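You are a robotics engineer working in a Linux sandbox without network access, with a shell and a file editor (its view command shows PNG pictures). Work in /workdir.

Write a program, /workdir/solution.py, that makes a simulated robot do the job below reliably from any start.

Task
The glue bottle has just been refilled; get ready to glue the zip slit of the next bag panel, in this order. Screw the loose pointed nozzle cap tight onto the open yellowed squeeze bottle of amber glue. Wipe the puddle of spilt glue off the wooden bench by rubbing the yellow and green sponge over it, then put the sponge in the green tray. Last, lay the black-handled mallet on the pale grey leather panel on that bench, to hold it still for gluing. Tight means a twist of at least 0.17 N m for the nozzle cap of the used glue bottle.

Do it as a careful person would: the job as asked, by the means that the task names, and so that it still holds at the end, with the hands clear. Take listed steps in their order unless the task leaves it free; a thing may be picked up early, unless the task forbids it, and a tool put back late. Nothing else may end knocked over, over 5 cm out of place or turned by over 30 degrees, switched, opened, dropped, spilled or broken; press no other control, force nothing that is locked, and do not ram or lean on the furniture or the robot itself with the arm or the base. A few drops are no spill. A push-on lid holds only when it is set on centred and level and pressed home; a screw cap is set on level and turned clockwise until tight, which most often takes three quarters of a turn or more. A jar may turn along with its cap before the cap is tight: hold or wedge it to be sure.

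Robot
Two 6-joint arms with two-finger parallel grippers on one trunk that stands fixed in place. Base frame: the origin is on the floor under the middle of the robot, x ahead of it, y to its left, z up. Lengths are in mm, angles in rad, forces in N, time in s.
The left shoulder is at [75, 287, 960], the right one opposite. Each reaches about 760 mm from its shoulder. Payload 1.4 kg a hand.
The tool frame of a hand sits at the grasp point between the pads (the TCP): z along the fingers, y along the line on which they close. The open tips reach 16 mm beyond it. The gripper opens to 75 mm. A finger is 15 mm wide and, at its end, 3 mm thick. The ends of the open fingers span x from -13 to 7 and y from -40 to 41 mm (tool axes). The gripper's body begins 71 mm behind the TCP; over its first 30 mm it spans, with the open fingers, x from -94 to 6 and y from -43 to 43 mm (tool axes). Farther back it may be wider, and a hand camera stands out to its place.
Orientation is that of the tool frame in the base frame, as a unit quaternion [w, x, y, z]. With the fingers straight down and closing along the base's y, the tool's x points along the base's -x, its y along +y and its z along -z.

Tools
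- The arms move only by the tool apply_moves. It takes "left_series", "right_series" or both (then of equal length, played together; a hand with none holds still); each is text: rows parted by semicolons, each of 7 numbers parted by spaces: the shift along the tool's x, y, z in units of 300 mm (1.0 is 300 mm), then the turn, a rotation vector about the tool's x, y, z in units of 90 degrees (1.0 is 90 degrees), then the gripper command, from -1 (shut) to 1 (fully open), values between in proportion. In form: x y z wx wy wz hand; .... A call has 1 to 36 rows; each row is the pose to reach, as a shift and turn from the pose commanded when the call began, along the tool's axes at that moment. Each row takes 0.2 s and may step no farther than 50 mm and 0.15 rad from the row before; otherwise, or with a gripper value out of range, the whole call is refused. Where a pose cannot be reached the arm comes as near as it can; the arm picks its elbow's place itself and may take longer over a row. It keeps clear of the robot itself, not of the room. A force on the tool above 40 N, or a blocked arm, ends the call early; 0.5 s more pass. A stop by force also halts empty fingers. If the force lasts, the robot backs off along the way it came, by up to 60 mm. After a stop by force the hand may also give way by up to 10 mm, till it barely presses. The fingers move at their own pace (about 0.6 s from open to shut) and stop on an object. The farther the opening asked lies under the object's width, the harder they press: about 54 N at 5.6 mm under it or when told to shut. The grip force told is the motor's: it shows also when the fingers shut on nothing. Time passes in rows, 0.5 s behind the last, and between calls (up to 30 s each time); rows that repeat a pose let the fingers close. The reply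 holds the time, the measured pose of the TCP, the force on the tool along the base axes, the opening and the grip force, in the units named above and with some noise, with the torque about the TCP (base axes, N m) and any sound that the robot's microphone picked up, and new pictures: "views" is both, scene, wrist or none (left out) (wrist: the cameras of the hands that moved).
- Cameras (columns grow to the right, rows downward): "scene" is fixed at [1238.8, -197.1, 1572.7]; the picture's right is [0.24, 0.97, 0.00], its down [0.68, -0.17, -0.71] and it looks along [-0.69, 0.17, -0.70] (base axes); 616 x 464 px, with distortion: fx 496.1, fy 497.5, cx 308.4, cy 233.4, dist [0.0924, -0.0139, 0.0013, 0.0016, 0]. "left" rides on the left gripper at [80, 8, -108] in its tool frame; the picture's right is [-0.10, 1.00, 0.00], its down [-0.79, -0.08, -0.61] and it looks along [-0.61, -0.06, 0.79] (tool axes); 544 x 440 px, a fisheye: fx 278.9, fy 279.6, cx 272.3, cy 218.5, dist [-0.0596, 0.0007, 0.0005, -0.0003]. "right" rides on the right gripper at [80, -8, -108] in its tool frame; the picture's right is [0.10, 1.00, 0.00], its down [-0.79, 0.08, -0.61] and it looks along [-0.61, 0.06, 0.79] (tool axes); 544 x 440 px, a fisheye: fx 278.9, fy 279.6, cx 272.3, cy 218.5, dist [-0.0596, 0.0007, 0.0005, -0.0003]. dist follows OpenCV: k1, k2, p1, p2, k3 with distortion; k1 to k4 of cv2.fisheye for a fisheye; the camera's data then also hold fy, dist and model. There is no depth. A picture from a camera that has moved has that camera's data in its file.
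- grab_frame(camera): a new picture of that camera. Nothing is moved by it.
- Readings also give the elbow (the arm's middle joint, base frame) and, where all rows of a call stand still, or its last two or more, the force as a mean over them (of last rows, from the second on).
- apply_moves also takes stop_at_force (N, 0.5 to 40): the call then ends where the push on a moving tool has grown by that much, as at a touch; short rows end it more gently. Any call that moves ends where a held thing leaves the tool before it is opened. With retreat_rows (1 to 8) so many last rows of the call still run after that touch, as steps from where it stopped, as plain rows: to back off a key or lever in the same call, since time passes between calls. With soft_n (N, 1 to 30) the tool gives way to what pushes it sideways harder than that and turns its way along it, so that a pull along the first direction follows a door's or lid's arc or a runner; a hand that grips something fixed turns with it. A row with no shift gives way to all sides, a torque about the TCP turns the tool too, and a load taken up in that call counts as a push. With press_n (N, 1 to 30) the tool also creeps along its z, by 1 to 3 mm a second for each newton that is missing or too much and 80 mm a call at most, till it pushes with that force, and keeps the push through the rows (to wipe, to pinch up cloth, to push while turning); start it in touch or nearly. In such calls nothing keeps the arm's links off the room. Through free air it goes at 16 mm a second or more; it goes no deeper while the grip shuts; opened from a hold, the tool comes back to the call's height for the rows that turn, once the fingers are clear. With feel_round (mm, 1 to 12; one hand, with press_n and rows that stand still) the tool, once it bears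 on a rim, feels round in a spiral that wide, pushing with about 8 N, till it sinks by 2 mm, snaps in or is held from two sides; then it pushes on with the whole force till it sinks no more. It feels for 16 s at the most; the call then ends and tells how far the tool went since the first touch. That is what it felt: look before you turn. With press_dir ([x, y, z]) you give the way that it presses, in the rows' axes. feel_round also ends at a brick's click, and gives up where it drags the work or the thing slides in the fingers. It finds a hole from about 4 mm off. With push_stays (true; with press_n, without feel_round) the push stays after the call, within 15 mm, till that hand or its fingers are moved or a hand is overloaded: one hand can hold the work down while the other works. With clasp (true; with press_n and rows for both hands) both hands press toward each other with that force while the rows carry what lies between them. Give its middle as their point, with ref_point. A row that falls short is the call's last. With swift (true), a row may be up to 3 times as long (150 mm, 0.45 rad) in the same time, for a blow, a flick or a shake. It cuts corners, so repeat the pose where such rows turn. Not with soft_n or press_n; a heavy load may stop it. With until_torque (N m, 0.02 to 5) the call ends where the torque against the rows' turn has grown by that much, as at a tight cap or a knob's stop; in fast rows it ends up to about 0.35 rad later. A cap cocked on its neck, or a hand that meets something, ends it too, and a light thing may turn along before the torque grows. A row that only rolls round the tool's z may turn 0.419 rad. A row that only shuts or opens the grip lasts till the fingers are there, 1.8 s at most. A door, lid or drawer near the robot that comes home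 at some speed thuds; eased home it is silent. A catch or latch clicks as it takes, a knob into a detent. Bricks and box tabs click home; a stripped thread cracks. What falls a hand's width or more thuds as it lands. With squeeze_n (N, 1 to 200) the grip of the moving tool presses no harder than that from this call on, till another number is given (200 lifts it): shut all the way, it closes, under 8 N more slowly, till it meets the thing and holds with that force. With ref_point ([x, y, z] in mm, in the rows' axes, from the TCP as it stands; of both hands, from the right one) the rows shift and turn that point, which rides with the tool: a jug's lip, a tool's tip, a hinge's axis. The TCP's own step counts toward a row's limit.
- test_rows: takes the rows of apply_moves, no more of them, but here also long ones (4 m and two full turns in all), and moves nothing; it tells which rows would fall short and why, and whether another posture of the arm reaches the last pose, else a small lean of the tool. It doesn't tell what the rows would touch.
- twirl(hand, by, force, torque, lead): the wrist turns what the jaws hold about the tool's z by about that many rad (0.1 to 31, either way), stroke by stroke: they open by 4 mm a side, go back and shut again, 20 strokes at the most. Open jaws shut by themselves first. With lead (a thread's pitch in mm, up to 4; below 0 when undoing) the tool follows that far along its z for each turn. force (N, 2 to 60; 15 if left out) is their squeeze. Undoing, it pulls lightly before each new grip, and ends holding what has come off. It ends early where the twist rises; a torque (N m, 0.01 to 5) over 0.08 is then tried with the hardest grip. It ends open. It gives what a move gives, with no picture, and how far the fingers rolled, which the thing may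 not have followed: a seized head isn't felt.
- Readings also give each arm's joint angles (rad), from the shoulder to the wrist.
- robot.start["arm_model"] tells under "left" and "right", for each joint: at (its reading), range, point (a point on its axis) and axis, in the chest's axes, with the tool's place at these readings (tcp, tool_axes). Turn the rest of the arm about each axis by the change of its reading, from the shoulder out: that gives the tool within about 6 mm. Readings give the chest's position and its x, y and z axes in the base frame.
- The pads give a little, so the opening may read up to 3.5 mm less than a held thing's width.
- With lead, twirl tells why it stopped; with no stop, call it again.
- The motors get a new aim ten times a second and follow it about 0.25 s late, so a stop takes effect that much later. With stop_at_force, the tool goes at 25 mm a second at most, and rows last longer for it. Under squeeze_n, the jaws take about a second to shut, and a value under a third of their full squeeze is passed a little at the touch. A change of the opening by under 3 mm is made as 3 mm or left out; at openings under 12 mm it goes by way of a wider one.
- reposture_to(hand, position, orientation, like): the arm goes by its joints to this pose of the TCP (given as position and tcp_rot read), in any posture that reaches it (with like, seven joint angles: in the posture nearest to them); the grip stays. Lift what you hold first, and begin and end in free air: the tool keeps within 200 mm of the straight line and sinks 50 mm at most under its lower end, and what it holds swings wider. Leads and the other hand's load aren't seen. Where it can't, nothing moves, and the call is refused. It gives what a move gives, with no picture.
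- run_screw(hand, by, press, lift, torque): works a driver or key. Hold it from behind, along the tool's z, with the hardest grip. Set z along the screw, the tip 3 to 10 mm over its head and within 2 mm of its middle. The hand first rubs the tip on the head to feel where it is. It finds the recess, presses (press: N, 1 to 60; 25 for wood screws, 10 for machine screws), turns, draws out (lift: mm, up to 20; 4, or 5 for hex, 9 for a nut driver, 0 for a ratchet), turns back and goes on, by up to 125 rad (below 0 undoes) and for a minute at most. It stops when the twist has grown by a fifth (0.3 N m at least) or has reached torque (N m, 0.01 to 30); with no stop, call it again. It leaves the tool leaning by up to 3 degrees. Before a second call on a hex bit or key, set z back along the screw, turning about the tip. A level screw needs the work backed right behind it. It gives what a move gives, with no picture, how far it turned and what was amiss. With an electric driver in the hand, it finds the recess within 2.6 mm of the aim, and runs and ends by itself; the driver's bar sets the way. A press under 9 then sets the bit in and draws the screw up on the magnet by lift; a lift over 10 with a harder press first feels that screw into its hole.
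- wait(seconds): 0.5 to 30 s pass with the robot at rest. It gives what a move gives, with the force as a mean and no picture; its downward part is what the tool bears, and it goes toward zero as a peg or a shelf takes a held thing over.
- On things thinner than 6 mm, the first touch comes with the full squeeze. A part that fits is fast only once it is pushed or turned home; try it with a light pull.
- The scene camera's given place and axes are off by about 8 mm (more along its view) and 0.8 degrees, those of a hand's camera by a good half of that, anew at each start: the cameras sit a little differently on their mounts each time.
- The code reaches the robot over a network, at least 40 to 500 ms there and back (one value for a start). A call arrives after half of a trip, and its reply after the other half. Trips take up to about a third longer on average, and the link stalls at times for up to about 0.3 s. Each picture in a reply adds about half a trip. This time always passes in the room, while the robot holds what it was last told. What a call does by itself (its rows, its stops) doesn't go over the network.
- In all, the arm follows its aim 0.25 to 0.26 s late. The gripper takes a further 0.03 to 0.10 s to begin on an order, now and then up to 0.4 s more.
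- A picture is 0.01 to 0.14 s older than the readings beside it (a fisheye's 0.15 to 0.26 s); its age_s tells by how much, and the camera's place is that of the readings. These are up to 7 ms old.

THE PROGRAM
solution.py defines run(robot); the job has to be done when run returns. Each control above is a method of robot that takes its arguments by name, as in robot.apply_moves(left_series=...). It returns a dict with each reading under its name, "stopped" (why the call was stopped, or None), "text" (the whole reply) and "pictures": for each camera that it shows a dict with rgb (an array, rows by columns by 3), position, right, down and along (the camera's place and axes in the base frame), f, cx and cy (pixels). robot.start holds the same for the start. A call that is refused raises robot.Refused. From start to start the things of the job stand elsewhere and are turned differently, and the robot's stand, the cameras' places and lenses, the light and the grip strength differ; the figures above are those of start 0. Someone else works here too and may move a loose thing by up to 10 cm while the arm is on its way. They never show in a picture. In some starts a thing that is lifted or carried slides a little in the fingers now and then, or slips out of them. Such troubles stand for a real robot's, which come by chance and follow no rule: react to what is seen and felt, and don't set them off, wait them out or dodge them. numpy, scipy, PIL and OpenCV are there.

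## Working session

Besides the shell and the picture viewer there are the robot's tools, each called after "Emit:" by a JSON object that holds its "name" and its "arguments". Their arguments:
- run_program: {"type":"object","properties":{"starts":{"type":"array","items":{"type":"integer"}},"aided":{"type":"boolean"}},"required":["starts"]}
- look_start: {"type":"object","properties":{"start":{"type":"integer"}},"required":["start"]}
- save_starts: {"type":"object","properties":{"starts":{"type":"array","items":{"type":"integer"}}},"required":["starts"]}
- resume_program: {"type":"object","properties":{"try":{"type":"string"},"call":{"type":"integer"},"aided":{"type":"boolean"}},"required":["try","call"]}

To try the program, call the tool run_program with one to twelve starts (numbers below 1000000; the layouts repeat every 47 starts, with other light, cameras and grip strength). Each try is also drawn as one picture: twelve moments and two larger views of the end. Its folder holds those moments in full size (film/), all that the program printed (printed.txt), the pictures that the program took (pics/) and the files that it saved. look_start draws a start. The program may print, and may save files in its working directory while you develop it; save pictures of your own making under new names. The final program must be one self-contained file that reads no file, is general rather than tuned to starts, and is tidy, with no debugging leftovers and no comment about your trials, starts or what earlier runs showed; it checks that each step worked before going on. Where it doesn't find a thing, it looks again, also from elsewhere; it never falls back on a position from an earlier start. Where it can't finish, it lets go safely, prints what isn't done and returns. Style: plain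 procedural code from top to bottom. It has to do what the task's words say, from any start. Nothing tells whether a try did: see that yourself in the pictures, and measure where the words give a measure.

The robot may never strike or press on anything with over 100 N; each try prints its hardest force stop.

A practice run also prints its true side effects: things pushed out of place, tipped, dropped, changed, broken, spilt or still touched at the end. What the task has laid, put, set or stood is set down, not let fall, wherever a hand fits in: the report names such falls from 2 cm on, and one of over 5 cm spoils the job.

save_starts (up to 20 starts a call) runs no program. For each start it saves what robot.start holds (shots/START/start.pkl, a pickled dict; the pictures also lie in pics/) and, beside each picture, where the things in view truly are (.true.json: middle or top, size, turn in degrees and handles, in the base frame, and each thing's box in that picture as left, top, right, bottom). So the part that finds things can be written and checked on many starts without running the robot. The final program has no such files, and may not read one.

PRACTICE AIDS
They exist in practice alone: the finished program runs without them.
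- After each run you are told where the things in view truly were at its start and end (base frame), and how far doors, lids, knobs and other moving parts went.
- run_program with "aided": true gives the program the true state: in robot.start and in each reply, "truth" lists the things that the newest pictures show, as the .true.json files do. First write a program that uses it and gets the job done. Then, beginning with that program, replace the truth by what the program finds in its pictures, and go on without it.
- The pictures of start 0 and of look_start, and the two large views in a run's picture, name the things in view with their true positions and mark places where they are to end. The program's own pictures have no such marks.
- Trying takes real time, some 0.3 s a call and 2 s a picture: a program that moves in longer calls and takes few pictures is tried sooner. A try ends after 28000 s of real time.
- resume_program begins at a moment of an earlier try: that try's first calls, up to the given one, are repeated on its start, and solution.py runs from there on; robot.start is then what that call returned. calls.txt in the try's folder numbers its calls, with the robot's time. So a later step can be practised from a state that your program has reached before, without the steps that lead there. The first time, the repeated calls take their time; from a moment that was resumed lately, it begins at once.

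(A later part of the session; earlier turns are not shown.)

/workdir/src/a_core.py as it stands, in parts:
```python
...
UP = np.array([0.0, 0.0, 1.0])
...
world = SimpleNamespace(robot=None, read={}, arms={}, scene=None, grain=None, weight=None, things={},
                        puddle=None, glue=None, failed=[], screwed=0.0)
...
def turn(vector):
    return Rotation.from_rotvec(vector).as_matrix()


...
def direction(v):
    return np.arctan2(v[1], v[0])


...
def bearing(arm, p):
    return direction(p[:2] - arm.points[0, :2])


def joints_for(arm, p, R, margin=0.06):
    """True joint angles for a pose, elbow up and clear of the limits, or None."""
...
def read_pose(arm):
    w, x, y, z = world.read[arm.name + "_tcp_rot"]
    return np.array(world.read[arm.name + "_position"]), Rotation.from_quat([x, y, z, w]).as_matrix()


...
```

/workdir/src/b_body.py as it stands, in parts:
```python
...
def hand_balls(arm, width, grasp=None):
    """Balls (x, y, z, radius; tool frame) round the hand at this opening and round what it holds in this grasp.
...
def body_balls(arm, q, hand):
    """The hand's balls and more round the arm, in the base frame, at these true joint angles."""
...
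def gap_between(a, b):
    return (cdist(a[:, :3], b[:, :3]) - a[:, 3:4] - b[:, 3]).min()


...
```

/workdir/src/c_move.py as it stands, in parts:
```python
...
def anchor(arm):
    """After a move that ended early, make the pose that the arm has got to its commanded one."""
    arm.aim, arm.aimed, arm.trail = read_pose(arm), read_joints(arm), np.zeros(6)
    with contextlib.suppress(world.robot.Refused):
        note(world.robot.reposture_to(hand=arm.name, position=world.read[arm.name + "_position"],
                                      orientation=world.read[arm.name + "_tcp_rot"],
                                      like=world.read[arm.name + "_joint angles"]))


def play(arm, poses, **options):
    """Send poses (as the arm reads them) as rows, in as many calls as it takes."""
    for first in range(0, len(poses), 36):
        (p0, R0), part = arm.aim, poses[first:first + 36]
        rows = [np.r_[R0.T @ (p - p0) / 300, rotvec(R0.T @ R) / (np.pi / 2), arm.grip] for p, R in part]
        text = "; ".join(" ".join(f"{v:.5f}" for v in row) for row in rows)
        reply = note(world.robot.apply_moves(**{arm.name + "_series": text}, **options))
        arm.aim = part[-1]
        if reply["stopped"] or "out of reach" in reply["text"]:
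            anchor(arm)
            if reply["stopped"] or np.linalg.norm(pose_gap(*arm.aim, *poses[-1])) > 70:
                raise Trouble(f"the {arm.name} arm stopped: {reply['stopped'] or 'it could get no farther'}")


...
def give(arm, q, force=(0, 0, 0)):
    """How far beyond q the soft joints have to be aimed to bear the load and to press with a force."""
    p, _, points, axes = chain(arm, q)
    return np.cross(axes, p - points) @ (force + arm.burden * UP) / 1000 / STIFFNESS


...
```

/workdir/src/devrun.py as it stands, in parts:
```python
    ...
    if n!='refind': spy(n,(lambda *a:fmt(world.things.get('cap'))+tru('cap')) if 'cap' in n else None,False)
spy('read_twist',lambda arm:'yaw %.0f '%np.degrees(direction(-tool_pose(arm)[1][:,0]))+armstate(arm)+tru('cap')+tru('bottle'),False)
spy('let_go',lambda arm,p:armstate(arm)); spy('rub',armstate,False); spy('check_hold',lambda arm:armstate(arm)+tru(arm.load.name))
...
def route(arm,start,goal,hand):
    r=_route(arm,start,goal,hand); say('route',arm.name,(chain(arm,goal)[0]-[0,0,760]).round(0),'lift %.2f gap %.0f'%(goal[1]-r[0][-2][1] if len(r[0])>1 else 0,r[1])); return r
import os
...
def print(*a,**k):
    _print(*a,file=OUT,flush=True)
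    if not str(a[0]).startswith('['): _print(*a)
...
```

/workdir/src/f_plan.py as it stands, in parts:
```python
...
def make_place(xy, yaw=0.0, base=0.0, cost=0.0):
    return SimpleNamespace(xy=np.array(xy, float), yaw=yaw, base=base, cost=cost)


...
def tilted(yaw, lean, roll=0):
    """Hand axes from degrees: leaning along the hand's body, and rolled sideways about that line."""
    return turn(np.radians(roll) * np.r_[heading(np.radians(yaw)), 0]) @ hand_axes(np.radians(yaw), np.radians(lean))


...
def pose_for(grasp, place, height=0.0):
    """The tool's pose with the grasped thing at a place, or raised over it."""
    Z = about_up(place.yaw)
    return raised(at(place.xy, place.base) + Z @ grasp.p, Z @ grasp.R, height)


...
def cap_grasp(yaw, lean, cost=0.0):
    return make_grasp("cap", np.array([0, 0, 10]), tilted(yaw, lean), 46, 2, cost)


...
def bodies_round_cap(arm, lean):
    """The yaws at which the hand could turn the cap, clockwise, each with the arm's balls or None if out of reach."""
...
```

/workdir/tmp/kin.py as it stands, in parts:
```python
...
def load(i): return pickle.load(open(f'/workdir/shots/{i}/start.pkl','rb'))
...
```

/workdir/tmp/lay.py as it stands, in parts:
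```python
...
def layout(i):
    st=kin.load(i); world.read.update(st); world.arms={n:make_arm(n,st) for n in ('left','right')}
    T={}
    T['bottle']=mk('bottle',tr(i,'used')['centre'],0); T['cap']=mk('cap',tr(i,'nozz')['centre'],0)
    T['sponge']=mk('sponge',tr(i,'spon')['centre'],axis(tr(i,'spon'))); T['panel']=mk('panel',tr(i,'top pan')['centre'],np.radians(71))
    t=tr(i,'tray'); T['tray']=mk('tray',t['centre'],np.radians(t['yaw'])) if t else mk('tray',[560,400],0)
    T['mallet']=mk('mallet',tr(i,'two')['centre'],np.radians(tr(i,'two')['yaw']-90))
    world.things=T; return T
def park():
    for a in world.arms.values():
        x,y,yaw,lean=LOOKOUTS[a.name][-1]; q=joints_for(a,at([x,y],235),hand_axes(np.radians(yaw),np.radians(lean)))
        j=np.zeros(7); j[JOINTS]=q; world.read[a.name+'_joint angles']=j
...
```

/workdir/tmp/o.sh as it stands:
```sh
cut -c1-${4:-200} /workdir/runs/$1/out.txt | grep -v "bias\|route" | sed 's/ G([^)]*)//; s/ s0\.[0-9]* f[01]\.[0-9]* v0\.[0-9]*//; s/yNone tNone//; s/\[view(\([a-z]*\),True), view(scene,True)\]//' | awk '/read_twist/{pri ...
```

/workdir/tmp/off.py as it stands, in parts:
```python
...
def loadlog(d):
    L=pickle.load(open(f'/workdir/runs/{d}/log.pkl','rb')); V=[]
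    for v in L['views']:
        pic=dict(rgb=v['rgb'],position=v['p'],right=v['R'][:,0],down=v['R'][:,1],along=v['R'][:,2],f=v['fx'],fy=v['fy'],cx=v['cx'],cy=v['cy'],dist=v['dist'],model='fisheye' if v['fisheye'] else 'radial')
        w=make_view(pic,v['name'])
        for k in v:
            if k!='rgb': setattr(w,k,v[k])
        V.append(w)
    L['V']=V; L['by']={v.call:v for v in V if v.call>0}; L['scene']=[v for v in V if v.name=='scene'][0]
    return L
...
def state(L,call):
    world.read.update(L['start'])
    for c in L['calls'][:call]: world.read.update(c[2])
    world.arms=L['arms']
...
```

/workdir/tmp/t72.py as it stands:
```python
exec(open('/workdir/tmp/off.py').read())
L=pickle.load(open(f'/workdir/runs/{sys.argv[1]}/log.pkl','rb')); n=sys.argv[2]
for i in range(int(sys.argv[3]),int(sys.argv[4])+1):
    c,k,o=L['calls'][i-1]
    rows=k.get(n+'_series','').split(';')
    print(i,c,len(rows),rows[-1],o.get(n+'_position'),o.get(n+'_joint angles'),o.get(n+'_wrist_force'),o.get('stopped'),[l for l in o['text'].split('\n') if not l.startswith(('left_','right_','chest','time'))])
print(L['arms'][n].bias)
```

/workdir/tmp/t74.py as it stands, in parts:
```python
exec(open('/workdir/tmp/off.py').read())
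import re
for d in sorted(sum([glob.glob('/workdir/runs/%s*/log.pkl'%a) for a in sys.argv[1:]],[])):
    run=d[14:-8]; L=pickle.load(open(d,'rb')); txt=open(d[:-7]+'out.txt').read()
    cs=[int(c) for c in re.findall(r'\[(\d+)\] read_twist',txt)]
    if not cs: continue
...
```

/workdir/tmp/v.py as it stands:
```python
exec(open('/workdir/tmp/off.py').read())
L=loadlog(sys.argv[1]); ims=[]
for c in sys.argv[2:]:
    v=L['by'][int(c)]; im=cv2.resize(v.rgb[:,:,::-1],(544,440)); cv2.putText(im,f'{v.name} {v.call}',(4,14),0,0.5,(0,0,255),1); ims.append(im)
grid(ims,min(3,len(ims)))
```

```bash
cd /workdir && cat > tmp/t75.py <<'E'
exec(open('/workdir/tmp/off.py').read())
import re
def replay(L):
    """commanded poses for every row"""
    world.read.update(L['start']); aim={n:read_pose(a) for n,a in L['arms'].items()}; out=[]
    for i,(c,k,o) in enumerate(L['calls']):
        if c=='reposture_to':
            w,x,y,z=k['orientation']; aim[k['hand']]=(np.array(k['position']),Rotation.from_quat([x,y,z,w]).as_matrix())
        for n in aim:
            if n+'_series' in k and c=='apply_moves':
                rows=np.array([r.split() for r in k[n+'_series'].split(';')],float); p,R=aim[n]
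                P=[(p+R@r[:3]*300,R@turn(r[3:6]*np.pi/2)) for r in rows]
                m=re.search(r'row (\d+): the arm would meet.*short by ([\d.]+) mm and ([\d.]+) rad',o['text'])
                out.append((i+1,n,P,dict(aim),m and (int(m[1]),float(m[2]),float(m[3])),(rows[-1,6]+1)*37.5)); aim[n]=P[-1]
    return out
def balls_at(arm,pose,w):
    b=arm.bias; arm.bias=b*0; q=joints_for(arm,*pose,-0.2); arm.bias=b
    return body_balls(arm,q,hand_balls(arm,w))
if __name__=='__main__':
  for run in sys.argv[1:]:
    L=pickle.load(open(f'/workdir/runs/{run}/log.pkl','rb')); world.arms=L['arms']; r,l=L['arms']['right'],L['arms']['left']
    for i,n,P,aim,m,w in replay(L):
        if m:
            pose=P[m[0]-1]; A=balls_at(r,pose,max(w,30)); B=balls_at(l,aim['left'],62)
            D=cdist(A[:,:3],B[:,:3])-A[:,3:4]-B[:,3]; a,b=np.unravel_index(D.argmin(),D.shape)
            print(run,i,m,'gap %.0f'%D.min(),'right',((A[a,:3]-pose[0])@pose[1]).round(0),A[a,3],'left',((B[b,:3]-aim['left'][0])@aim['left'][1]).round(0),B[b,3],'yaw %.0f'%np.degrees(direction(-pose[1][:,0])),'leftyaw %.0f'%np.degrees(direction(aim['left'][1][:,2])),'dz %.0f'%(pose[0][2]-aim['left'][0][2]))
E
python tmp/t75.py 032_start320 032_start296 029_start263 028_start198 030_start38; ls runs/032_start296/film | head -20
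```

```text
032_start320 118 (3, 1.0, 0.07) gap -2 right [  84.   -8. -115.] 17.0 left [-111.    7. -167.] 39.0 yaw -57 leftyaw -55 dz 50
032_start320 169 (1, 0.0, 0.105) gap -3 right [  84.   -8. -115.] 17.0 left [-111.    8. -167.] 39.0 yaw -58 leftyaw -55 dz 41
032_start320 230 (3, 1.0, 0.14) gap 7 right [ -2. -25. -51.] 11.0 left [-82. -41. -51.] 11.0 yaw -87 leftyaw -55 dz 44
032_start320 232 (1, 4.0, 0.105) gap -2 right [  84.   -8. -115.] 17.0 left [-111.    7. -167.] 39.0 yaw -58 leftyaw -55 dz 45
032_start320 283 (1, 1.0, 0.105) gap -3 right [  84.   -8. -115.] 17.0 left [-111.    8. -167.] 39.0 yaw -58 leftyaw -56 dz 37
032_start320 285 (1, 13.0, 0.017) gap 4 right [ -1. -40. -33.] 8.703 left [-82. -41. -51.] 11.0 yaw -76 leftyaw -56 dz 51
032_start320 345 (1, 2.0, 0.105) gap 19 right [  4. -19.   2.] 3.558 left [-82. -41. -51.] 11.0 yaw -86 leftyaw -55 dz 99
032_start296 98 (8, 1.0, 0.122) gap 1 right [  84.   -8. -115.] 17.0 left [-111.    2. -167.] 39.0 yaw -34 leftyaw -42 dz 50
032_start296 146 (3, 1.0, 0.052) gap -8 right [ -2.  33. -51.] 11.0 left [-82.  41. -51.] 11.0 yaw -1 leftyaw -42 dz 42
032_start296 147 (1, 5.0, 0.122) gap -4 right [ -2.  33. -51.] 11.0 left [-82.  41. -51.] 11.0 yaw -13 leftyaw -42 dz 47
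032_start296 200 (7, 1.0, 0.122) gap -0 right [  84.   -8. -115.] 17.0 left [-111.    1. -167.] 39.0 yaw -43 leftyaw -41 dz 55
032_start296 301 (1, 1.0, 0.087) gap -6 right [ -1.  32. -33.] 8.703 left [-82.  41. -51.] 11.0 yaw -7 leftyaw -41 dz 50
032_start296 302 (1, 3.0, 0.105) gap -5 right [ -1.  32. -33.] 8.703 left [-82.  41. -51.] 11.0 yaw -23 leftyaw -41 dz 54
029_start263 116 (2, 6.0, 0.017) gap -7 right [  84.   -8. -115.] 17.0 left [-111.   -4. -167.] 39.0 yaw -29 leftyaw -43 dz 45
028_start198 108 (2, 10.0, 0.017) gap -6 right [  84.   -8. -115.] 17.0 left [-111.    4. -167.] 39.0 yaw -33 leftyaw -48 dz 44
030_start38 110 (3, 0.0, 0.14) gap -2 right [  84.   -8. -115.] 17.0 left [-111.    7. -166.] 39.0 yaw -63 leftyaw -56 dz 42
030_start38 111 (1, 1.0, 0.087) gap -1 right [  84.   -8. -115.] 17.0 left [-111.    7. -166.] 39.0 yaw -68 leftyaw -56 dz 42
030_start38 112 (1, 15.0, 0.035) gap 9 right [  84.   -8. -115.] 17.0 left [-111.    7. -166.] 39.0 yaw -78 leftyaw -56 dz 55
00_0s.png
01_44s.png
02_92s.png
03_140s.png
04_181s.png
05_249s.png
06_350s.png
07_436s.png
08_513s.png
09_563s.png
10_659s.png
11_717s.png
```

```bash
cd /workdir && cat > tmp/t76.py <<'E'
__name__='x'
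exec(open('/workdir/tmp/t75.py').read())
for d in sorted(sum([glob.glob('/workdir/runs/%s*/log.pkl'%a) for a in sys.argv[1:]],[])):
    run=d[14:-8]; L=pickle.load(open(d,'rb')); txt=open(d[:-7]+'out.txt').read()
    cs=[int(c) for c in re.findall(r'\[(\d+)\] read_twist',txt)]
    if not cs: continue
    cs=[c for c in cs if c<cs[0]+90]
    world.arms=L['arms']; r,l=L['arms']['right'],L['arms']['left']; cam=[];fin=[]
    for i,n,P,aim,m,w in replay(L):
        if m and i>cs[0]: break
        if n=='right' and cs[0]<=i<=cs[-1]:
            B=balls_at(l,aim['left'],62)
            for pose in P:
                A=balls_at(r,pose,max(w,30)); D=cdist(A[:,:3],B[:,:3])-A[:,3:4]-B[:,3]
                cam.append(D[14:20].min()); fin.append(np.delete(D,range(14,20),0).min())
    if cam: print(run,'accepted: camera %.0f rest %.0f'%(min(cam),min(fin)),'bias r',r.bias.round(3),'l',l.bias.round(3))
E
python tmp/t76.py 027 028 029 030 032
```

```text
027_start141 accepted: camera 68 rest -4 bias r [ 0.01  0.   -0.01 -0.03 -0.    0.01] l [-0.01  0.01 -0.03  0.   -0.    0.01]
027_start143 accepted: camera -2 rest -3 bias r [ 0.01  0.   -0.02  0.    0.01 -0.03] l [-0.01  0.01 -0.02  0.02 -0.   -0.03]
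027_start146 accepted: camera -1 rest -6 bias r [ 0.04  0.01 -0.02 -0.02  0.   -0.02] l [-0.04  0.01 -0.01  0.07 -0.   -0.05]
027_start147 accepted: camera 13 rest -0 bias r [-0.01 -0.   -0.01 -0.02  0.02  0.01] l [ 0.03  0.01 -0.03 -0.04  0.04  0.01]
027_start151 accepted: camera -7 rest -10 bias r [-0.01 -0.01  0.02 -0.01 -0.04 -0.03] l [-0.01  0.01 -0.02  0.01 -0.01  0.06]
027_start163 accepted: camera -12 rest -6 bias r [ 0.03 -0.01  0.   -0.04  0.04  0.03] l [-0.04  0.02 -0.03  0.06 -0.03  0.  ]
028_start188 accepted: camera 69 rest -3 bias r [ 0.01 -0.01 -0.   -0.03  0.    0.01] l [-0.01  0.01 -0.02 -0.01 -0.01  0.02]
028_start194 accepted: camera 15 rest -5 bias r [-0.    0.01 -0.02 -0.01  0.01  0.01] l [ 0.02  0.01 -0.03 -0.03  0.04  0.02]
028_start198 accepted: camera -6 rest -11 bias r [-0.01 -0.    0.   -0.   -0.03 -0.04] l [-0.01  0.01 -0.02  0.02 -0.01  0.07]
028_start210 accepted: camera -4 rest -3 bias r [ 0.04 -0.01  0.   -0.03  0.04  0.04] l [-0.04  0.01 -0.02  0.05 -0.02  0.  ]
028_start215 accepted: camera 62 rest -4 bias r [ 0.02 -0.01  0.   -0.03  0.02  0.04] l [-0.01  0.01 -0.02  0.03  0.   -0.01]
028_start217 accepted: camera 2 rest 1 bias r [ 0.01  0.01 -0.03  0.02 -0.   -0.01] l [-0.    0.01 -0.03  0.03  0.01 -0.05]
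029_start246 accepted: camera -16 rest -7 bias r [ 0.05  0.   -0.03 -0.05 -0.01 -0.1 ] l [-0.05  0.02 -0.03  0.07  0.01  0.03]
029_start257 accepted: camera -12 rest -5 bias r [ 0.04 -0.   -0.01 -0.03  0.04  0.02] l [-0.04  0.01 -0.02  0.05 -0.02  0.  ]
029_start262 accepted: camera 65 rest -2 bias r [ 0.03 -0.01  0.01 -0.02  0.03  0.05] l [-0.01  0.01 -0.02  0.04  0.   -0.  ]
029_start263 accepted: camera -7 rest -8 bias r [-0.01  0.02 -0.04  0.04 -0.01 -0.04] l [-0.02  0.01 -0.02  0.04 -0.06 -0.05]
029_start281 accepted: camera -15 rest -4 bias r [ 0.02  0.01 -0.03 -0.01 -0.03 -0.06] l [-0.03  0.01 -0.02  0.05 -0.02 -0.  ]
030_start20 accepted: camera 9 rest 1 bias r [-0.    0.   -0.   -0.01 -0.02  0.05] l [-0.01  0.01 -0.01  0.01 -0.02  0.03]
030_start38 accepted: camera -0 rest -6 bias r [-0.05 -0.01  0.03  0.02 -0.04  0.  ] l [ 0.02 -0.01  0.01 -0.03  0.    0.12]
032_start294 accepted: camera 2 rest 2 bias r [-0.02 -0.01  0.02  0.02 -0.04  0.08] l [-0.    0.   -0.   -0.01 -0.04 -0.02]
032_start295 accepted: camera 7 rest -6 bias r [ 0.04  0.01 -0.02 -0.01  0.01 -0.04] l [-0.04  0.01 -0.01  0.05 -0.01  0.05]
032_start296 accepted: camera 0 rest -4 bias r [-0.04 -0.03  0.07  0.04  0.01  0.04] l [ 0.04 -0.01 -0.   -0.    0.03  0.02]
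032_start302 accepted: camera 3 rest -3 bias r [ 0.   -0.   -0.    0.01 -0.01  0.03] l [-0.01  0.    0.    0.01 -0.02  0.03]
032_start303 accepted: camera 5 rest 2 bias r [-0.01 -0.    0.    0.03 -0.01  0.02] l [ 0.    0.01 -0.01  0.02  0.   -0.06]
032_start320 accepted: camera 0 rest -3 bias r [-0.04 -0.02  0.03  0.01 -0.03  0.02] l [ 0.02 -0.01  0.02 -0.03  0.01  0.1 ]
```

View /workdir/runs/032_start296/film.png

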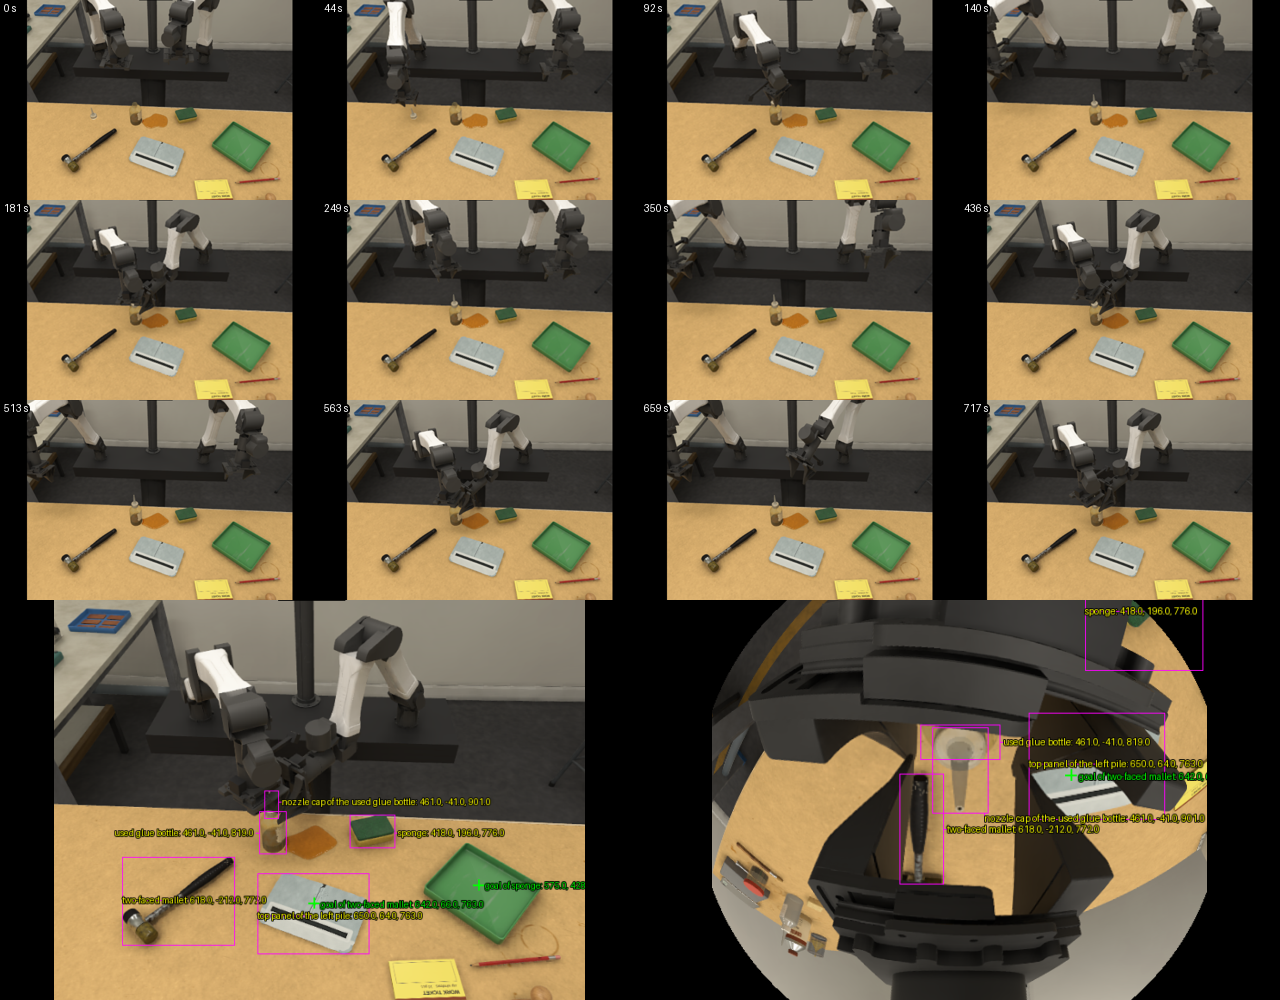

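```bash
cd /workdir && cat > tmp/t77.py <<'E'
exec(open('/workdir/tmp/lay.py').read())
for i in map(int,sys.argv[1:]):
    T=layout(i); park(); b=T['bottle']; r=world.arms['right']; l=world.arms['left']
    T['cap'].xy=b.xy; T['cap'].base=106
    toward=np.degrees(bearing(l,b.xy)); print('layout',i,b.xy,'left bearing %.0f right %.0f'%(toward,np.degrees(bearing(r,b.xy))))
    B={lean:bodies_round_cap(r,lean) for lean in (-30,-15,0,15,32)}
    for skew in (-30,0,30):
        R=tilted(toward+skew,78); g=SimpleNamespace(name="bottle", p=[0, 0, 80] - R @ [0, 0, 15], R=R, width=75)
        q=joints_for(l,*pose_for(g,b))
        if q is None: print(skew,'-'); continue
        held=body_balls(l,q,hand_balls(l,60))
        for lean,bs in B.items():
            print('%4d %4d'%(skew,lean),' '.join('  .' if x is None else '%3d'%gap_between(x,held) for _,x in bs))
E
python tmp/t77.py 14 38 27 44
```

```text
layout 14 [456. -46.] left bearing -41 right 33
 -30  -30 -54   .   .   .   .   .   .   .   .   .   .   .   .   .   .   .   .   .   .   .  14  14  12
 -30  -15 -26   .   .   .   .   .   .   .   .   .   .   .   .   .   .   .   .   .   .   .  11  11  12
 -30    0 -24 -19   .   .   .   .   .   .   .   .   .   .   .   .   .   .   .   .   .  10   9   9   .
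 -30   15   .  -5  -6  -7  -5  -9  -6  -7  -3  -1  -2   1   3   8   9  10  10   7   5   6   .   .   .
 -30   32   .   .  14  14  12  11  10  10  10   8   4  -1  -4  -3  -3  -2  -3  -5  -4   .   .   .   .
   0  -30 -36   .   .   .   .   .   .   .   .   .   .   .   .   .   .   .   .   .   .   .  11  10   9
   0  -15 -25   .   .   .   .   .   .   .   .   .   .   .   .   .   .   .   .   .   .   .  11  10   9
   0    0 -25 -22   .   .   .   .   .   .   .   .   .   .   .   .   .   .   .   .   .  10  11  10   .
   0   15   .  -5  -9  -6  -7  -3  -1  -2   1   4   8   9  10  10   7   5   1 -12 -16  -7   .   .   .
   0   32   .   .  11  10  10  10   8   4  -1  -4  -3  -3  -2  -3  -5  -4  -3 -23 -28   .   .   .   .
  30  -30 -33   .   .   .   .   .   .   .   .   .   .   .   .   .   .   .   .   .   .   .   8   7   4
  30  -15 -26   .   .   .   .   .   .   .   .   .   .   .   .   .   .   .   .   .   .   .   9   7   4
  30    0 -26 -21   .   .   .   .   .   .   .   .   .   .   .   .   .   .   .   .   .   9   9   7   .
  30   15   .  -7  -3  -1  -2   1   4   8   9  10  10   7   5  -5 -15 -12   0   6   8  10   .   .   .
  30   32   .   .  10   8   4  -1  -4  -3  -3  -2  -3  -5  -4  -8 -26 -26 -11  -5  -5   .   .   .   .
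layout 38 [ 434. -238.] left bearing -55 right 9
 -30  -30 -50 -49 -37   .   .   .   .   .   .   .   .   .   .   .   .   .   .   .  13  14  14  12  11
 -30  -15 -28 -26 -25 -29 -25   .   .   .   .   .   .   .   .   .   .   .  10  11  12  11  11  12  11
 -30    0 -20 -27 -26 -21 -24 -25 -22 -13 -14 -14  -7   0   4   8   9   9   9  11  10   9   9  10  11
 -30   15  -5  -6  -6  -5  -9  -6  -7  -3   0  -2   0   3   7   9  10  10   7   5   6  -6 -15 -12   .
 -30   32  12  14  14  12  11  10  10  10   8   5   0  -4  -4  -3  -2  -3  -5  -5  -3 -20 -29   .   .
   0  -30 -40 -32 -33   .   .   .   .   .   .   .   .   .   .   .   .   .   .   .  12  11  10   9   8
   0  -15 -28 -25 -26 -23 -13   .   .   .   .   .   .   .   .   .   .   .  11  11  12  11  10   9   9
   0    0 -21 -24 -25 -22 -13 -14 -14  -7   0   4   8   9   9  10  11  10   9   9  10  11  10   9   9
   0   15  -5  -9  -6  -7  -3   0  -2   0   3   7   9  10  10   7   5   2 -11 -16  -8   6   8  10   .
   0   32  12  11  10  10  10   8   5   0  -4  -4  -3  -2  -3  -5  -4  -3 -22 -29 -14  -5  -5   .   .
  30  -30 -29 -17 -19   .   .   .   .   .   .   .   .   .   .   .   .   .   .   .   9   8   7   4   0
  30  -15 -23 -13 -15 -11  -6   .   .   .   .   .   .   .   .   .   .   .  11  10   9   9   8   4   0
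  30    0 -22 -13 -14 -14  -7   0   5   8   9   9  10  11  10   9   9  10  11  10   9   9   8   4   0
  30   15  -7  -3   0  -2   0   3   8   9  10  10   7   5  -3 -14 -14  -1   6   8  10  10   9   7   .
  30   32  10  10   8   5   0  -4  -4  -3  -2  -3  -5  -4  -6 -25 -27 -12  -5  -5  -2  -1  -3   .   .
layout 27 [ 577. -216.] left bearing -45 right 9
 -30  -30   .   .   .   .   .   .   .   .   .   .   .   .   .   .   .   .   .   .   .   .   .  11  10
 -30  -15   .   .   .   .   .   .   .   .   .   .   .   .   .   .   .   .   .   .   .   .   .   .  10
 -30    0   .   .   .   .   .   .   .   .   .   .   .   .   .   .   .   .   .   .   .   .   .   .   .
 -30   15   .   .   .   .   .   .   .   .   .   .   .   .   .   .   .   .   .   .   .   .   .   .   .
 -30   32   .   .   .   .  10  10  10   8   4  -1  -4  -3  -3  -2  -3  -5  -4   .   .   .   .   .   .
   0  -30   .   .   .   .   .   .   .   .   .   .   .   .   .   .   .   .   .   .   .   .   .   8   7
   0  -15   .   .   .   .   .   .   .   .   .   .   .   .   .   .   .   .   .   .   .   .   .   .   7
   0    0   .   .   .   .   .   .   .   .   .   .   .   .   .   .   .   .   .   .   .   .   .   .   .
   0   15   .   .   .   .   .   .   .   .   .   .   .   .   .   .   .   .   .   .   .   .   .   .   .
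   0   32   .   .   .   .   8   4  -1  -4  -3  -3  -2  -3  -5  -4  -3 -22 -28   .   .   .   .   .   .
  30  -30   .   .   .   .   .   .   .   .   .   .   .   .   .   .   .   .   .   .   .   .   .   0  -5
  30  -15   .   .   .   .   .   .   .   .   .   .   .   .   .   .   .   .   .   .   .   .   .   .  -7
  30    0   .   .   .   .   .   .   .   .   .   .   .   .   .   .   .   .   .   .   .   .   .   .   .
  30   15   .   .   .   .   .   .   .   .   .   .   .   .   .   .   .   .   .   .   .   .   .   .   .
  30   32   .   .   .   .  -4  -3  -3  -2  -3  -5  -4  -6 -25 -27 -11  -5  -5   .   .   .   .   .   .
layout 44 [ 327. -112.] left bearing -57 right 35
 -30  -30 -32 -36 -53 -61   .   .   .   .   .   .   .   .   .   .   .   .   .   8   9  10  11  13  14
 -30  -15 -25 -24 -27 -27 -26 -23 -29 -23 -26 -21   . -14 -11  -4   0   6   8   9   9  10  11  12  11
 -30    0 -26 -20 -24 -18 -28 -23 -23 -24 -28 -19 -10 -13 -13  -5   0   6   8   9   9  10  11  10   9
 -30   15  -6  -8  -8  -6  -6  -7  -6  -9  -5  -6  -2  -1  -2   2   4   8  10  10  10   7   5   6   .
 -30   32  10  10  11  13  14  14  12  10  10  10  10   7   3  -2  -5  -4  -2  -2  -4  -5  -4   .   .
   0  -30 -48 -41 -36 -37   .   .   .   .   .   .   .   .   .   .   .   .   .  11  13  14  14  12  10
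   0  -15 -26 -26 -23 -29 -23 -26 -21 -12 -14 -11   .   0   6   8   9  10  10  11  12  11  11  12  10
   0    0 -18 -28 -23 -23 -24 -28 -19 -10 -13 -13  -5   0   6   8   9   9  10  11  10   9   9  10  10
   0   15  -6  -6  -7  -6  -9  -5  -6  -2  -1  -2   2   4   8  10  10  10   7   5  -1 -13 -15  -4   .
   0   32  13  15  14  12  10  10  10  10   7   3  -2  -5  -4  -2  -2  -4  -5  -4  -6 -25 -26   .   .
  30  -30 -37 -29 -34 -27   .   .   .   .   .   .   .   .   .   .   .   .   .  14  12  10  10   8   8
  30  -15 -29 -23 -26 -21 -12 -14 -10  -4   0   6   .   9  10  10  11  12  11  11  12  10  10   9   9
  30    0 -23 -24 -28 -19 -10 -13 -13  -5   0   6   8   9   9  10  11  10   9   9  10  10   9   9   9
  30   15  -6  -9  -5  -6  -2  -1  -2   2   4   8  10  10  10   7   5  -8 -15 -11   3   6   9  10   .
  30   32  12  10  10  10  10   7   3  -2  -5  -4  -2  -2  -3  -5  -4 -12 -28 -24  -7  -5  -5   .   .
```

```bash
cd /workdir && grep -A12 "^\[237\]" runs/032_start296/out.txt | cut -c1-200 | sed 's/ G([^)]*)//' | head -8; grep -A5 "^\[82\]\|^\[135\]\|^\[184\]" runs/032_start296/out.txt | grep bias; python tmp/t72.py 032_start296 right 239 248 | cut -c1-220; python tmp/v.py 032_start296 85 240 241
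```

```text
[237] hold_bottle left right -> None tcp[440.1 -51.4  83.9] op59.0 F[-0.2, -0.1, 1.3] 2.4s
[238] route right [449. -58. 158.] lift 0.14 gap 16
[240]    bias right [-1.  -5.9 -1.3 -0.4 -2.2 -0. ] 448
[244] lower right P([447.5 -60. ] -18 b106) [24, 14, 6, 0, 0] -> 15.46 tcp[443.7 -61.2 139.5] op46.2 F[6.7, 3.8, 3.2]  
[245] read_twist  -> 0.11 yaw -36 tcp[444.5 -62.7 136.7] op46.2 F[-8.6, -5.4, 1.8] 
[246] read_twist  -> 0.09 yaw -53 tcp[444.5 -64.9 135.8] op46.4 F[5.5, 1.6, 6.2] 
[247] read_twist  -> 0.14 yaw -71 tcp[443.7 -67.5 134.6] op46.4 F[-2.2, -3.4, 5.0] 
[248] read_twist  -> 0.07 yaw -88 tcp[443.4 -69.5 134.2] op46.2 F[3.7, 0.4, 5.9] 
[85]    bias right [-0.2 -4.7 -2.1  1.2 -0.7 -0.8] 423
[138]    bias right [-0.2 -5.2 -1.2 -0.6 -2.2 -0.5] 386
[187]    bias right [ 0.9 -4.2 -0.5  0.  -2.7  0.2] 496
239 apply_moves 36  -0.03285 1.34863 0.23257 -0.04014 0.14454 0.15609 0.22667 [489.0, -19.7, 922.0] [0.518, 1.0, 0.0, 0.569, 1.337, 1.569, 0.756] [-9.6, -5.5, -5.6] None ["right joints allow a turn about the tool's z of:
240 grab_frame 1  None None None None ['taken']
241 grab_frame 1  None None None None ['taken']
242 apply_moves 3  0.08650 -0.04005 -0.00990 0.04062 0.05356 -0.00001 0.22667 [463.5, -24.1, 909.3] [0.534, 0.981, 0.0, 0.653, 1.377, 1.564, 0.771] [6.3, 1.8, -2.8] None ["right joints allow a turn about the tool's z of:
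243 apply_moves 3  0.00078 -0.00358 0.05842 0.01375 0.01397 0.00037 0.22667 [463.9, -22.9, 906.0] [0.536, 0.99, 0.0, 0.649, 1.374, 1.562, 0.773] [5.3, 2.0, 2.1] None ["right joints allow a turn about the tool's z of: [1.
244 apply_moves 2  -0.01279 -0.00717 0.00809 -0.00446 -0.01224 -0.00265 0.22667 [454.7, -30.8, 903.8] [0.534, 0.967, 0.0, 0.7, 1.386, 1.567, 0.77] [6.7, 3.8, 3.2] None ["right joints allow a turn about the tool's z of: [
245 apply_moves 5  -0.07665 0.07602 0.02123 -0.06037 -0.04473 0.20100 0.22667 [457.1, -31.5, 902.7] [0.515, 0.894, 0.0, 0.843, 1.312, 1.573, 1.051] [-8.6, -5.4, 1.8] None ["right joints allow a turn about the tool's z of
246 apply_moves 4  -0.00222 0.00736 -0.00477 0.00014 -0.00050 0.19442 0.22667 [458.2, -33.0, 903.3] [0.504, 0.833, 0.0, 0.953, 1.272, 1.578, 1.347] [5.5, 1.6, 6.2] None ["right joints allow a turn about the tool's z of: 
247 apply_moves 4  0.00444 0.00832 -0.00494 0.00000 0.00013 0.19271 0.22667 [458.5, -34.5, 903.7] [0.501, 0.768, 0.0, 1.066, 1.232, 1.583, 1.651] [-2.2, -3.4, 5.0] None ["right joints allow a turn about the tool's z of: 
248 apply_moves 4  0.00432 0.00666 -0.00470 0.00018 0.00054 0.19367 0.22667 [459.1, -35.5, 904.5] [0.503, 0.723, 0.0, 1.145, 1.215, 1.581, 1.958] [3.7, 0.4, 5.9] None ["right joints allow a turn about the tool's z of: [0
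[-0.05 -0.03  0.07  0.04  0.01  0.04]
```

View /workdir/tmp/m.png

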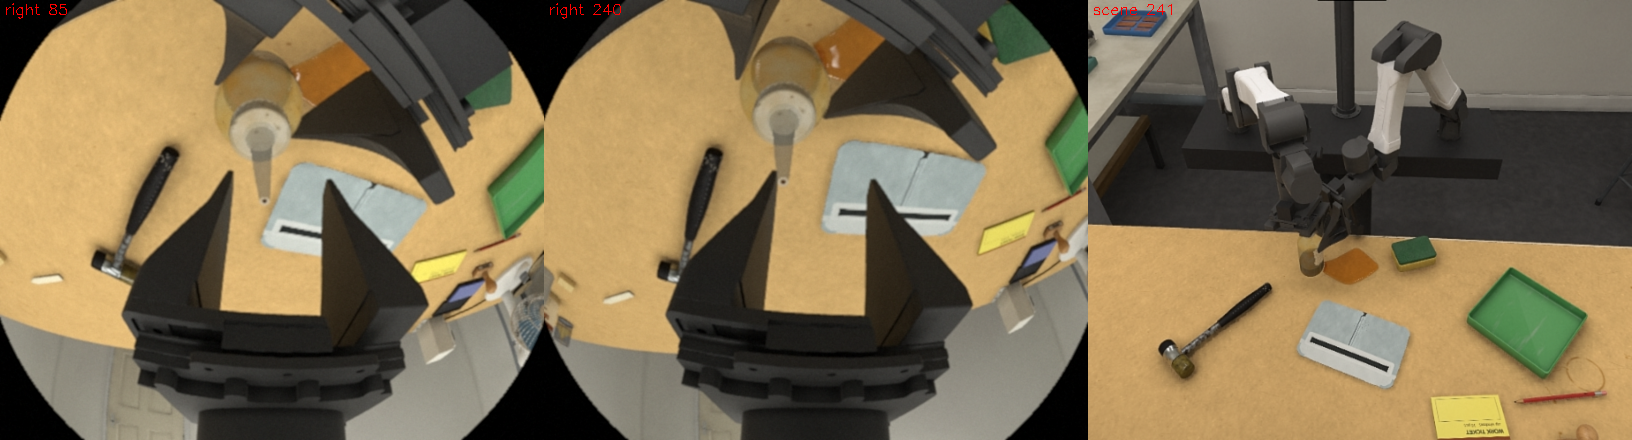

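```bash
cd /workdir && cat > tmp/t78.py <<'E'
exec(open('/workdir/tmp/off.py').read())
import re
def told(arm,q,hand,press=0):
    b=body_balls(arm,q+give(arm,q,-press*UP)-arm.bias,hand); return b
for run in sys.argv[1:]:
    L=pickle.load(open(f'/workdir/runs/{run}/log.pkl','rb')); txt=open(f'/workdir/runs/{run}/out.txt').read()
    world.arms=L['arms']; r,l=L['arms']['right'],L['arms']['left']; state(L,12)
    m=re.search(r'lower right G\(cap[^)]*\) P\(\[ *([-\d.]+) +([-\d.]+) *\] \S+ b106',txt); xy=np.array([float(m[1]),float(m[2])])
    b=SimpleNamespace(name='bottle',xy=xy,yaw=0,base=0); toward=np.degrees(bearing(l,xy))
    print(run,xy,'left bearing %.0f right %.0f'%(toward,np.degrees(bearing(r,xy))),[c for c,k,o in L['calls']].count('reposture_to'))
    for skew in (-30,0,30):
        R=tilted(toward+skew,78); g=SimpleNamespace(name="bottle", p=[0, 0, 80] - R @ [0, 0, 15], R=R, width=75)
        q=joints_for(l,*pose_for(g,b))
        if q is None: print(skew,'-'); continue
        held=body_balls(l,q,hand_balls(l,60)); held2=told(l,q,hand_balls(l,60))
        print('  left offset',(held2-held)[30,:3].round(0))
        for lean in (-15,0,15,32):
            s=''
            for yaw in bearing(r,xy)+np.radians(np.arange(100,-125,-10)):
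                q=joints_for(r,*pose_for(cap_grasp(0,lean),make_place(xy,yaw,106)))
                if q is None: s+='   .'; continue
                A=body_balls(r,q,hand_balls(r,40)); B=told(r,q,hand_balls(r,40),5); off=(B-A)[30,:3]
                s+='%4d'%gap_between(B[B[:,4]==0],held2[held2[:,4]==0]) if gap_between(A,held)>4 else '   x'
            print('%4d %4d'%(skew,lean),s)
    print('  right offset',off.round(0))
E
python tmp/t78.py 032_start296 032_start320
```

```text
032_start296 [446.2 -60.5] left bearing -43 right 32 0
  left offset [10. 15. -4.]
 -30  -15    x   x   x   .   .   .   .   .   .   .   .   .   .   .   .   .   .   .  18  23  28  31  25
 -30    0    x   x   x   x   x   x   x   x   x   x   x   x   x  -5  -1   2   4   5   6   8  11   5   0
 -30   15    x   x   x   x   x   x   x   x   x   x   x   x   x  -7  -3  -2  -1   0   2   0   x   x   .
 -30   32    .   6   7   5   5   5   3   2   0  -3  -8   x   x   x   x   x   x   x   x   x   .   .   .
  left offset [11. 14. -6.]
   0  -15    x   x   x   .   .   .   .   .   .   .   .   .   .   .   .   .   .   .  31  25  18  12   6
   0    0    x   x   x   x   x   x   x   x   x   x  -8  -4  -3  -1   0   1   4   2  -3  -2   4   4   3
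   0   15    x   x   x   x   x   x   x   x   x   x -11  -7  -6  -3  -4  -4   x   x   x   x  -5  -1   .
   0   32    .   4   4   2   2   3  -1  -3   x   x   x   x   x   x   x   x   x   x   x   x   .   .   .
  left offset [13. 13. -6.]
  30  -15    x   x   x   .   .   .   .   .   .   .   .   .   .   .   .   .   .   .  15  10   6   2  -1
  30    0    x   x   x   x   x   x   x  -8  -7  -6  -4  -2   0   4   0  -1   4  12  10   8   7   3  -1
  30   15    x   x   x   x   x   x   x -10  -9  -6  -7  -6  -9   x   x   x   x   2   0  -2  -2  -2   .
  30   32    .   1   2   3   0   x   x   x   x   x   x   x   x   x   x   x   x   x   x   x   .   .   .
  right offset [  2.  31. -15.]
032_start320 [ 424.9 -248.3] left bearing -56 right 8 4
  left offset [15.  8. -7.]
 -30  -15    x   x   x   x   x   x   x   x   x   .   .   .  -5   0   6  13  19  24  30  35  35  30  24
 -30    0    x   x   x   x   x   x   x   x   x   x   x   x  -2   1   5   6   8  12  16  17   8   4   7
 -30   15    x   x   x   x   x   x   x   x   x   x   x   x   0   3   3   3   5   6   4   x   x   x   .
 -30   32    7   7   7   7   7   6   4   3   0  -1   x   x   x   x   x   x   x   x   x   x   x   .   .
  left offset [15.  9. -9.]
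   0  -15    x   x   x   x   x   x   x   x   x   .   .   .   8  13  18  24  29  31  25  19  12   6   0
   0    0    x   x   x   x   x   x   x   x   x  -6  -2   0   0   2   6   9   4  -1   0   5   1   0   0
   0   15    x   x   x   x   x   x   x   x   x  -8  -2   0   0   1   0   x   x   x   x  -4   1   0   .
   0   32    3   6   3   1   1  -2  -7   x   x   x   x   x   x   x   x   x   x   x   x   x   x   .   .
  left offset [14. 10. -9.]
  30  -15    x   x   x   x   x   x  -8  -2   2   .   .   .  24  29  33  26  20  13   8   3   0  -5   x
  30    0    x   x   x   x   x   x  -7  -5  -4  -2   0   4   7   0   0   5   8   5   5   3   1  -5   x
  30   15    x   x   x   x   x   x -10  -6  -4  -2  -2  -4   x   x   x   x   3   2   0  -1   0   0   .
  30   32    1   1   0  -3   x   x   x   x   x   x   x   x   x   x   x   x   x   x   x   x   x   .   .
  right offset [  4.  13. -11.]
```

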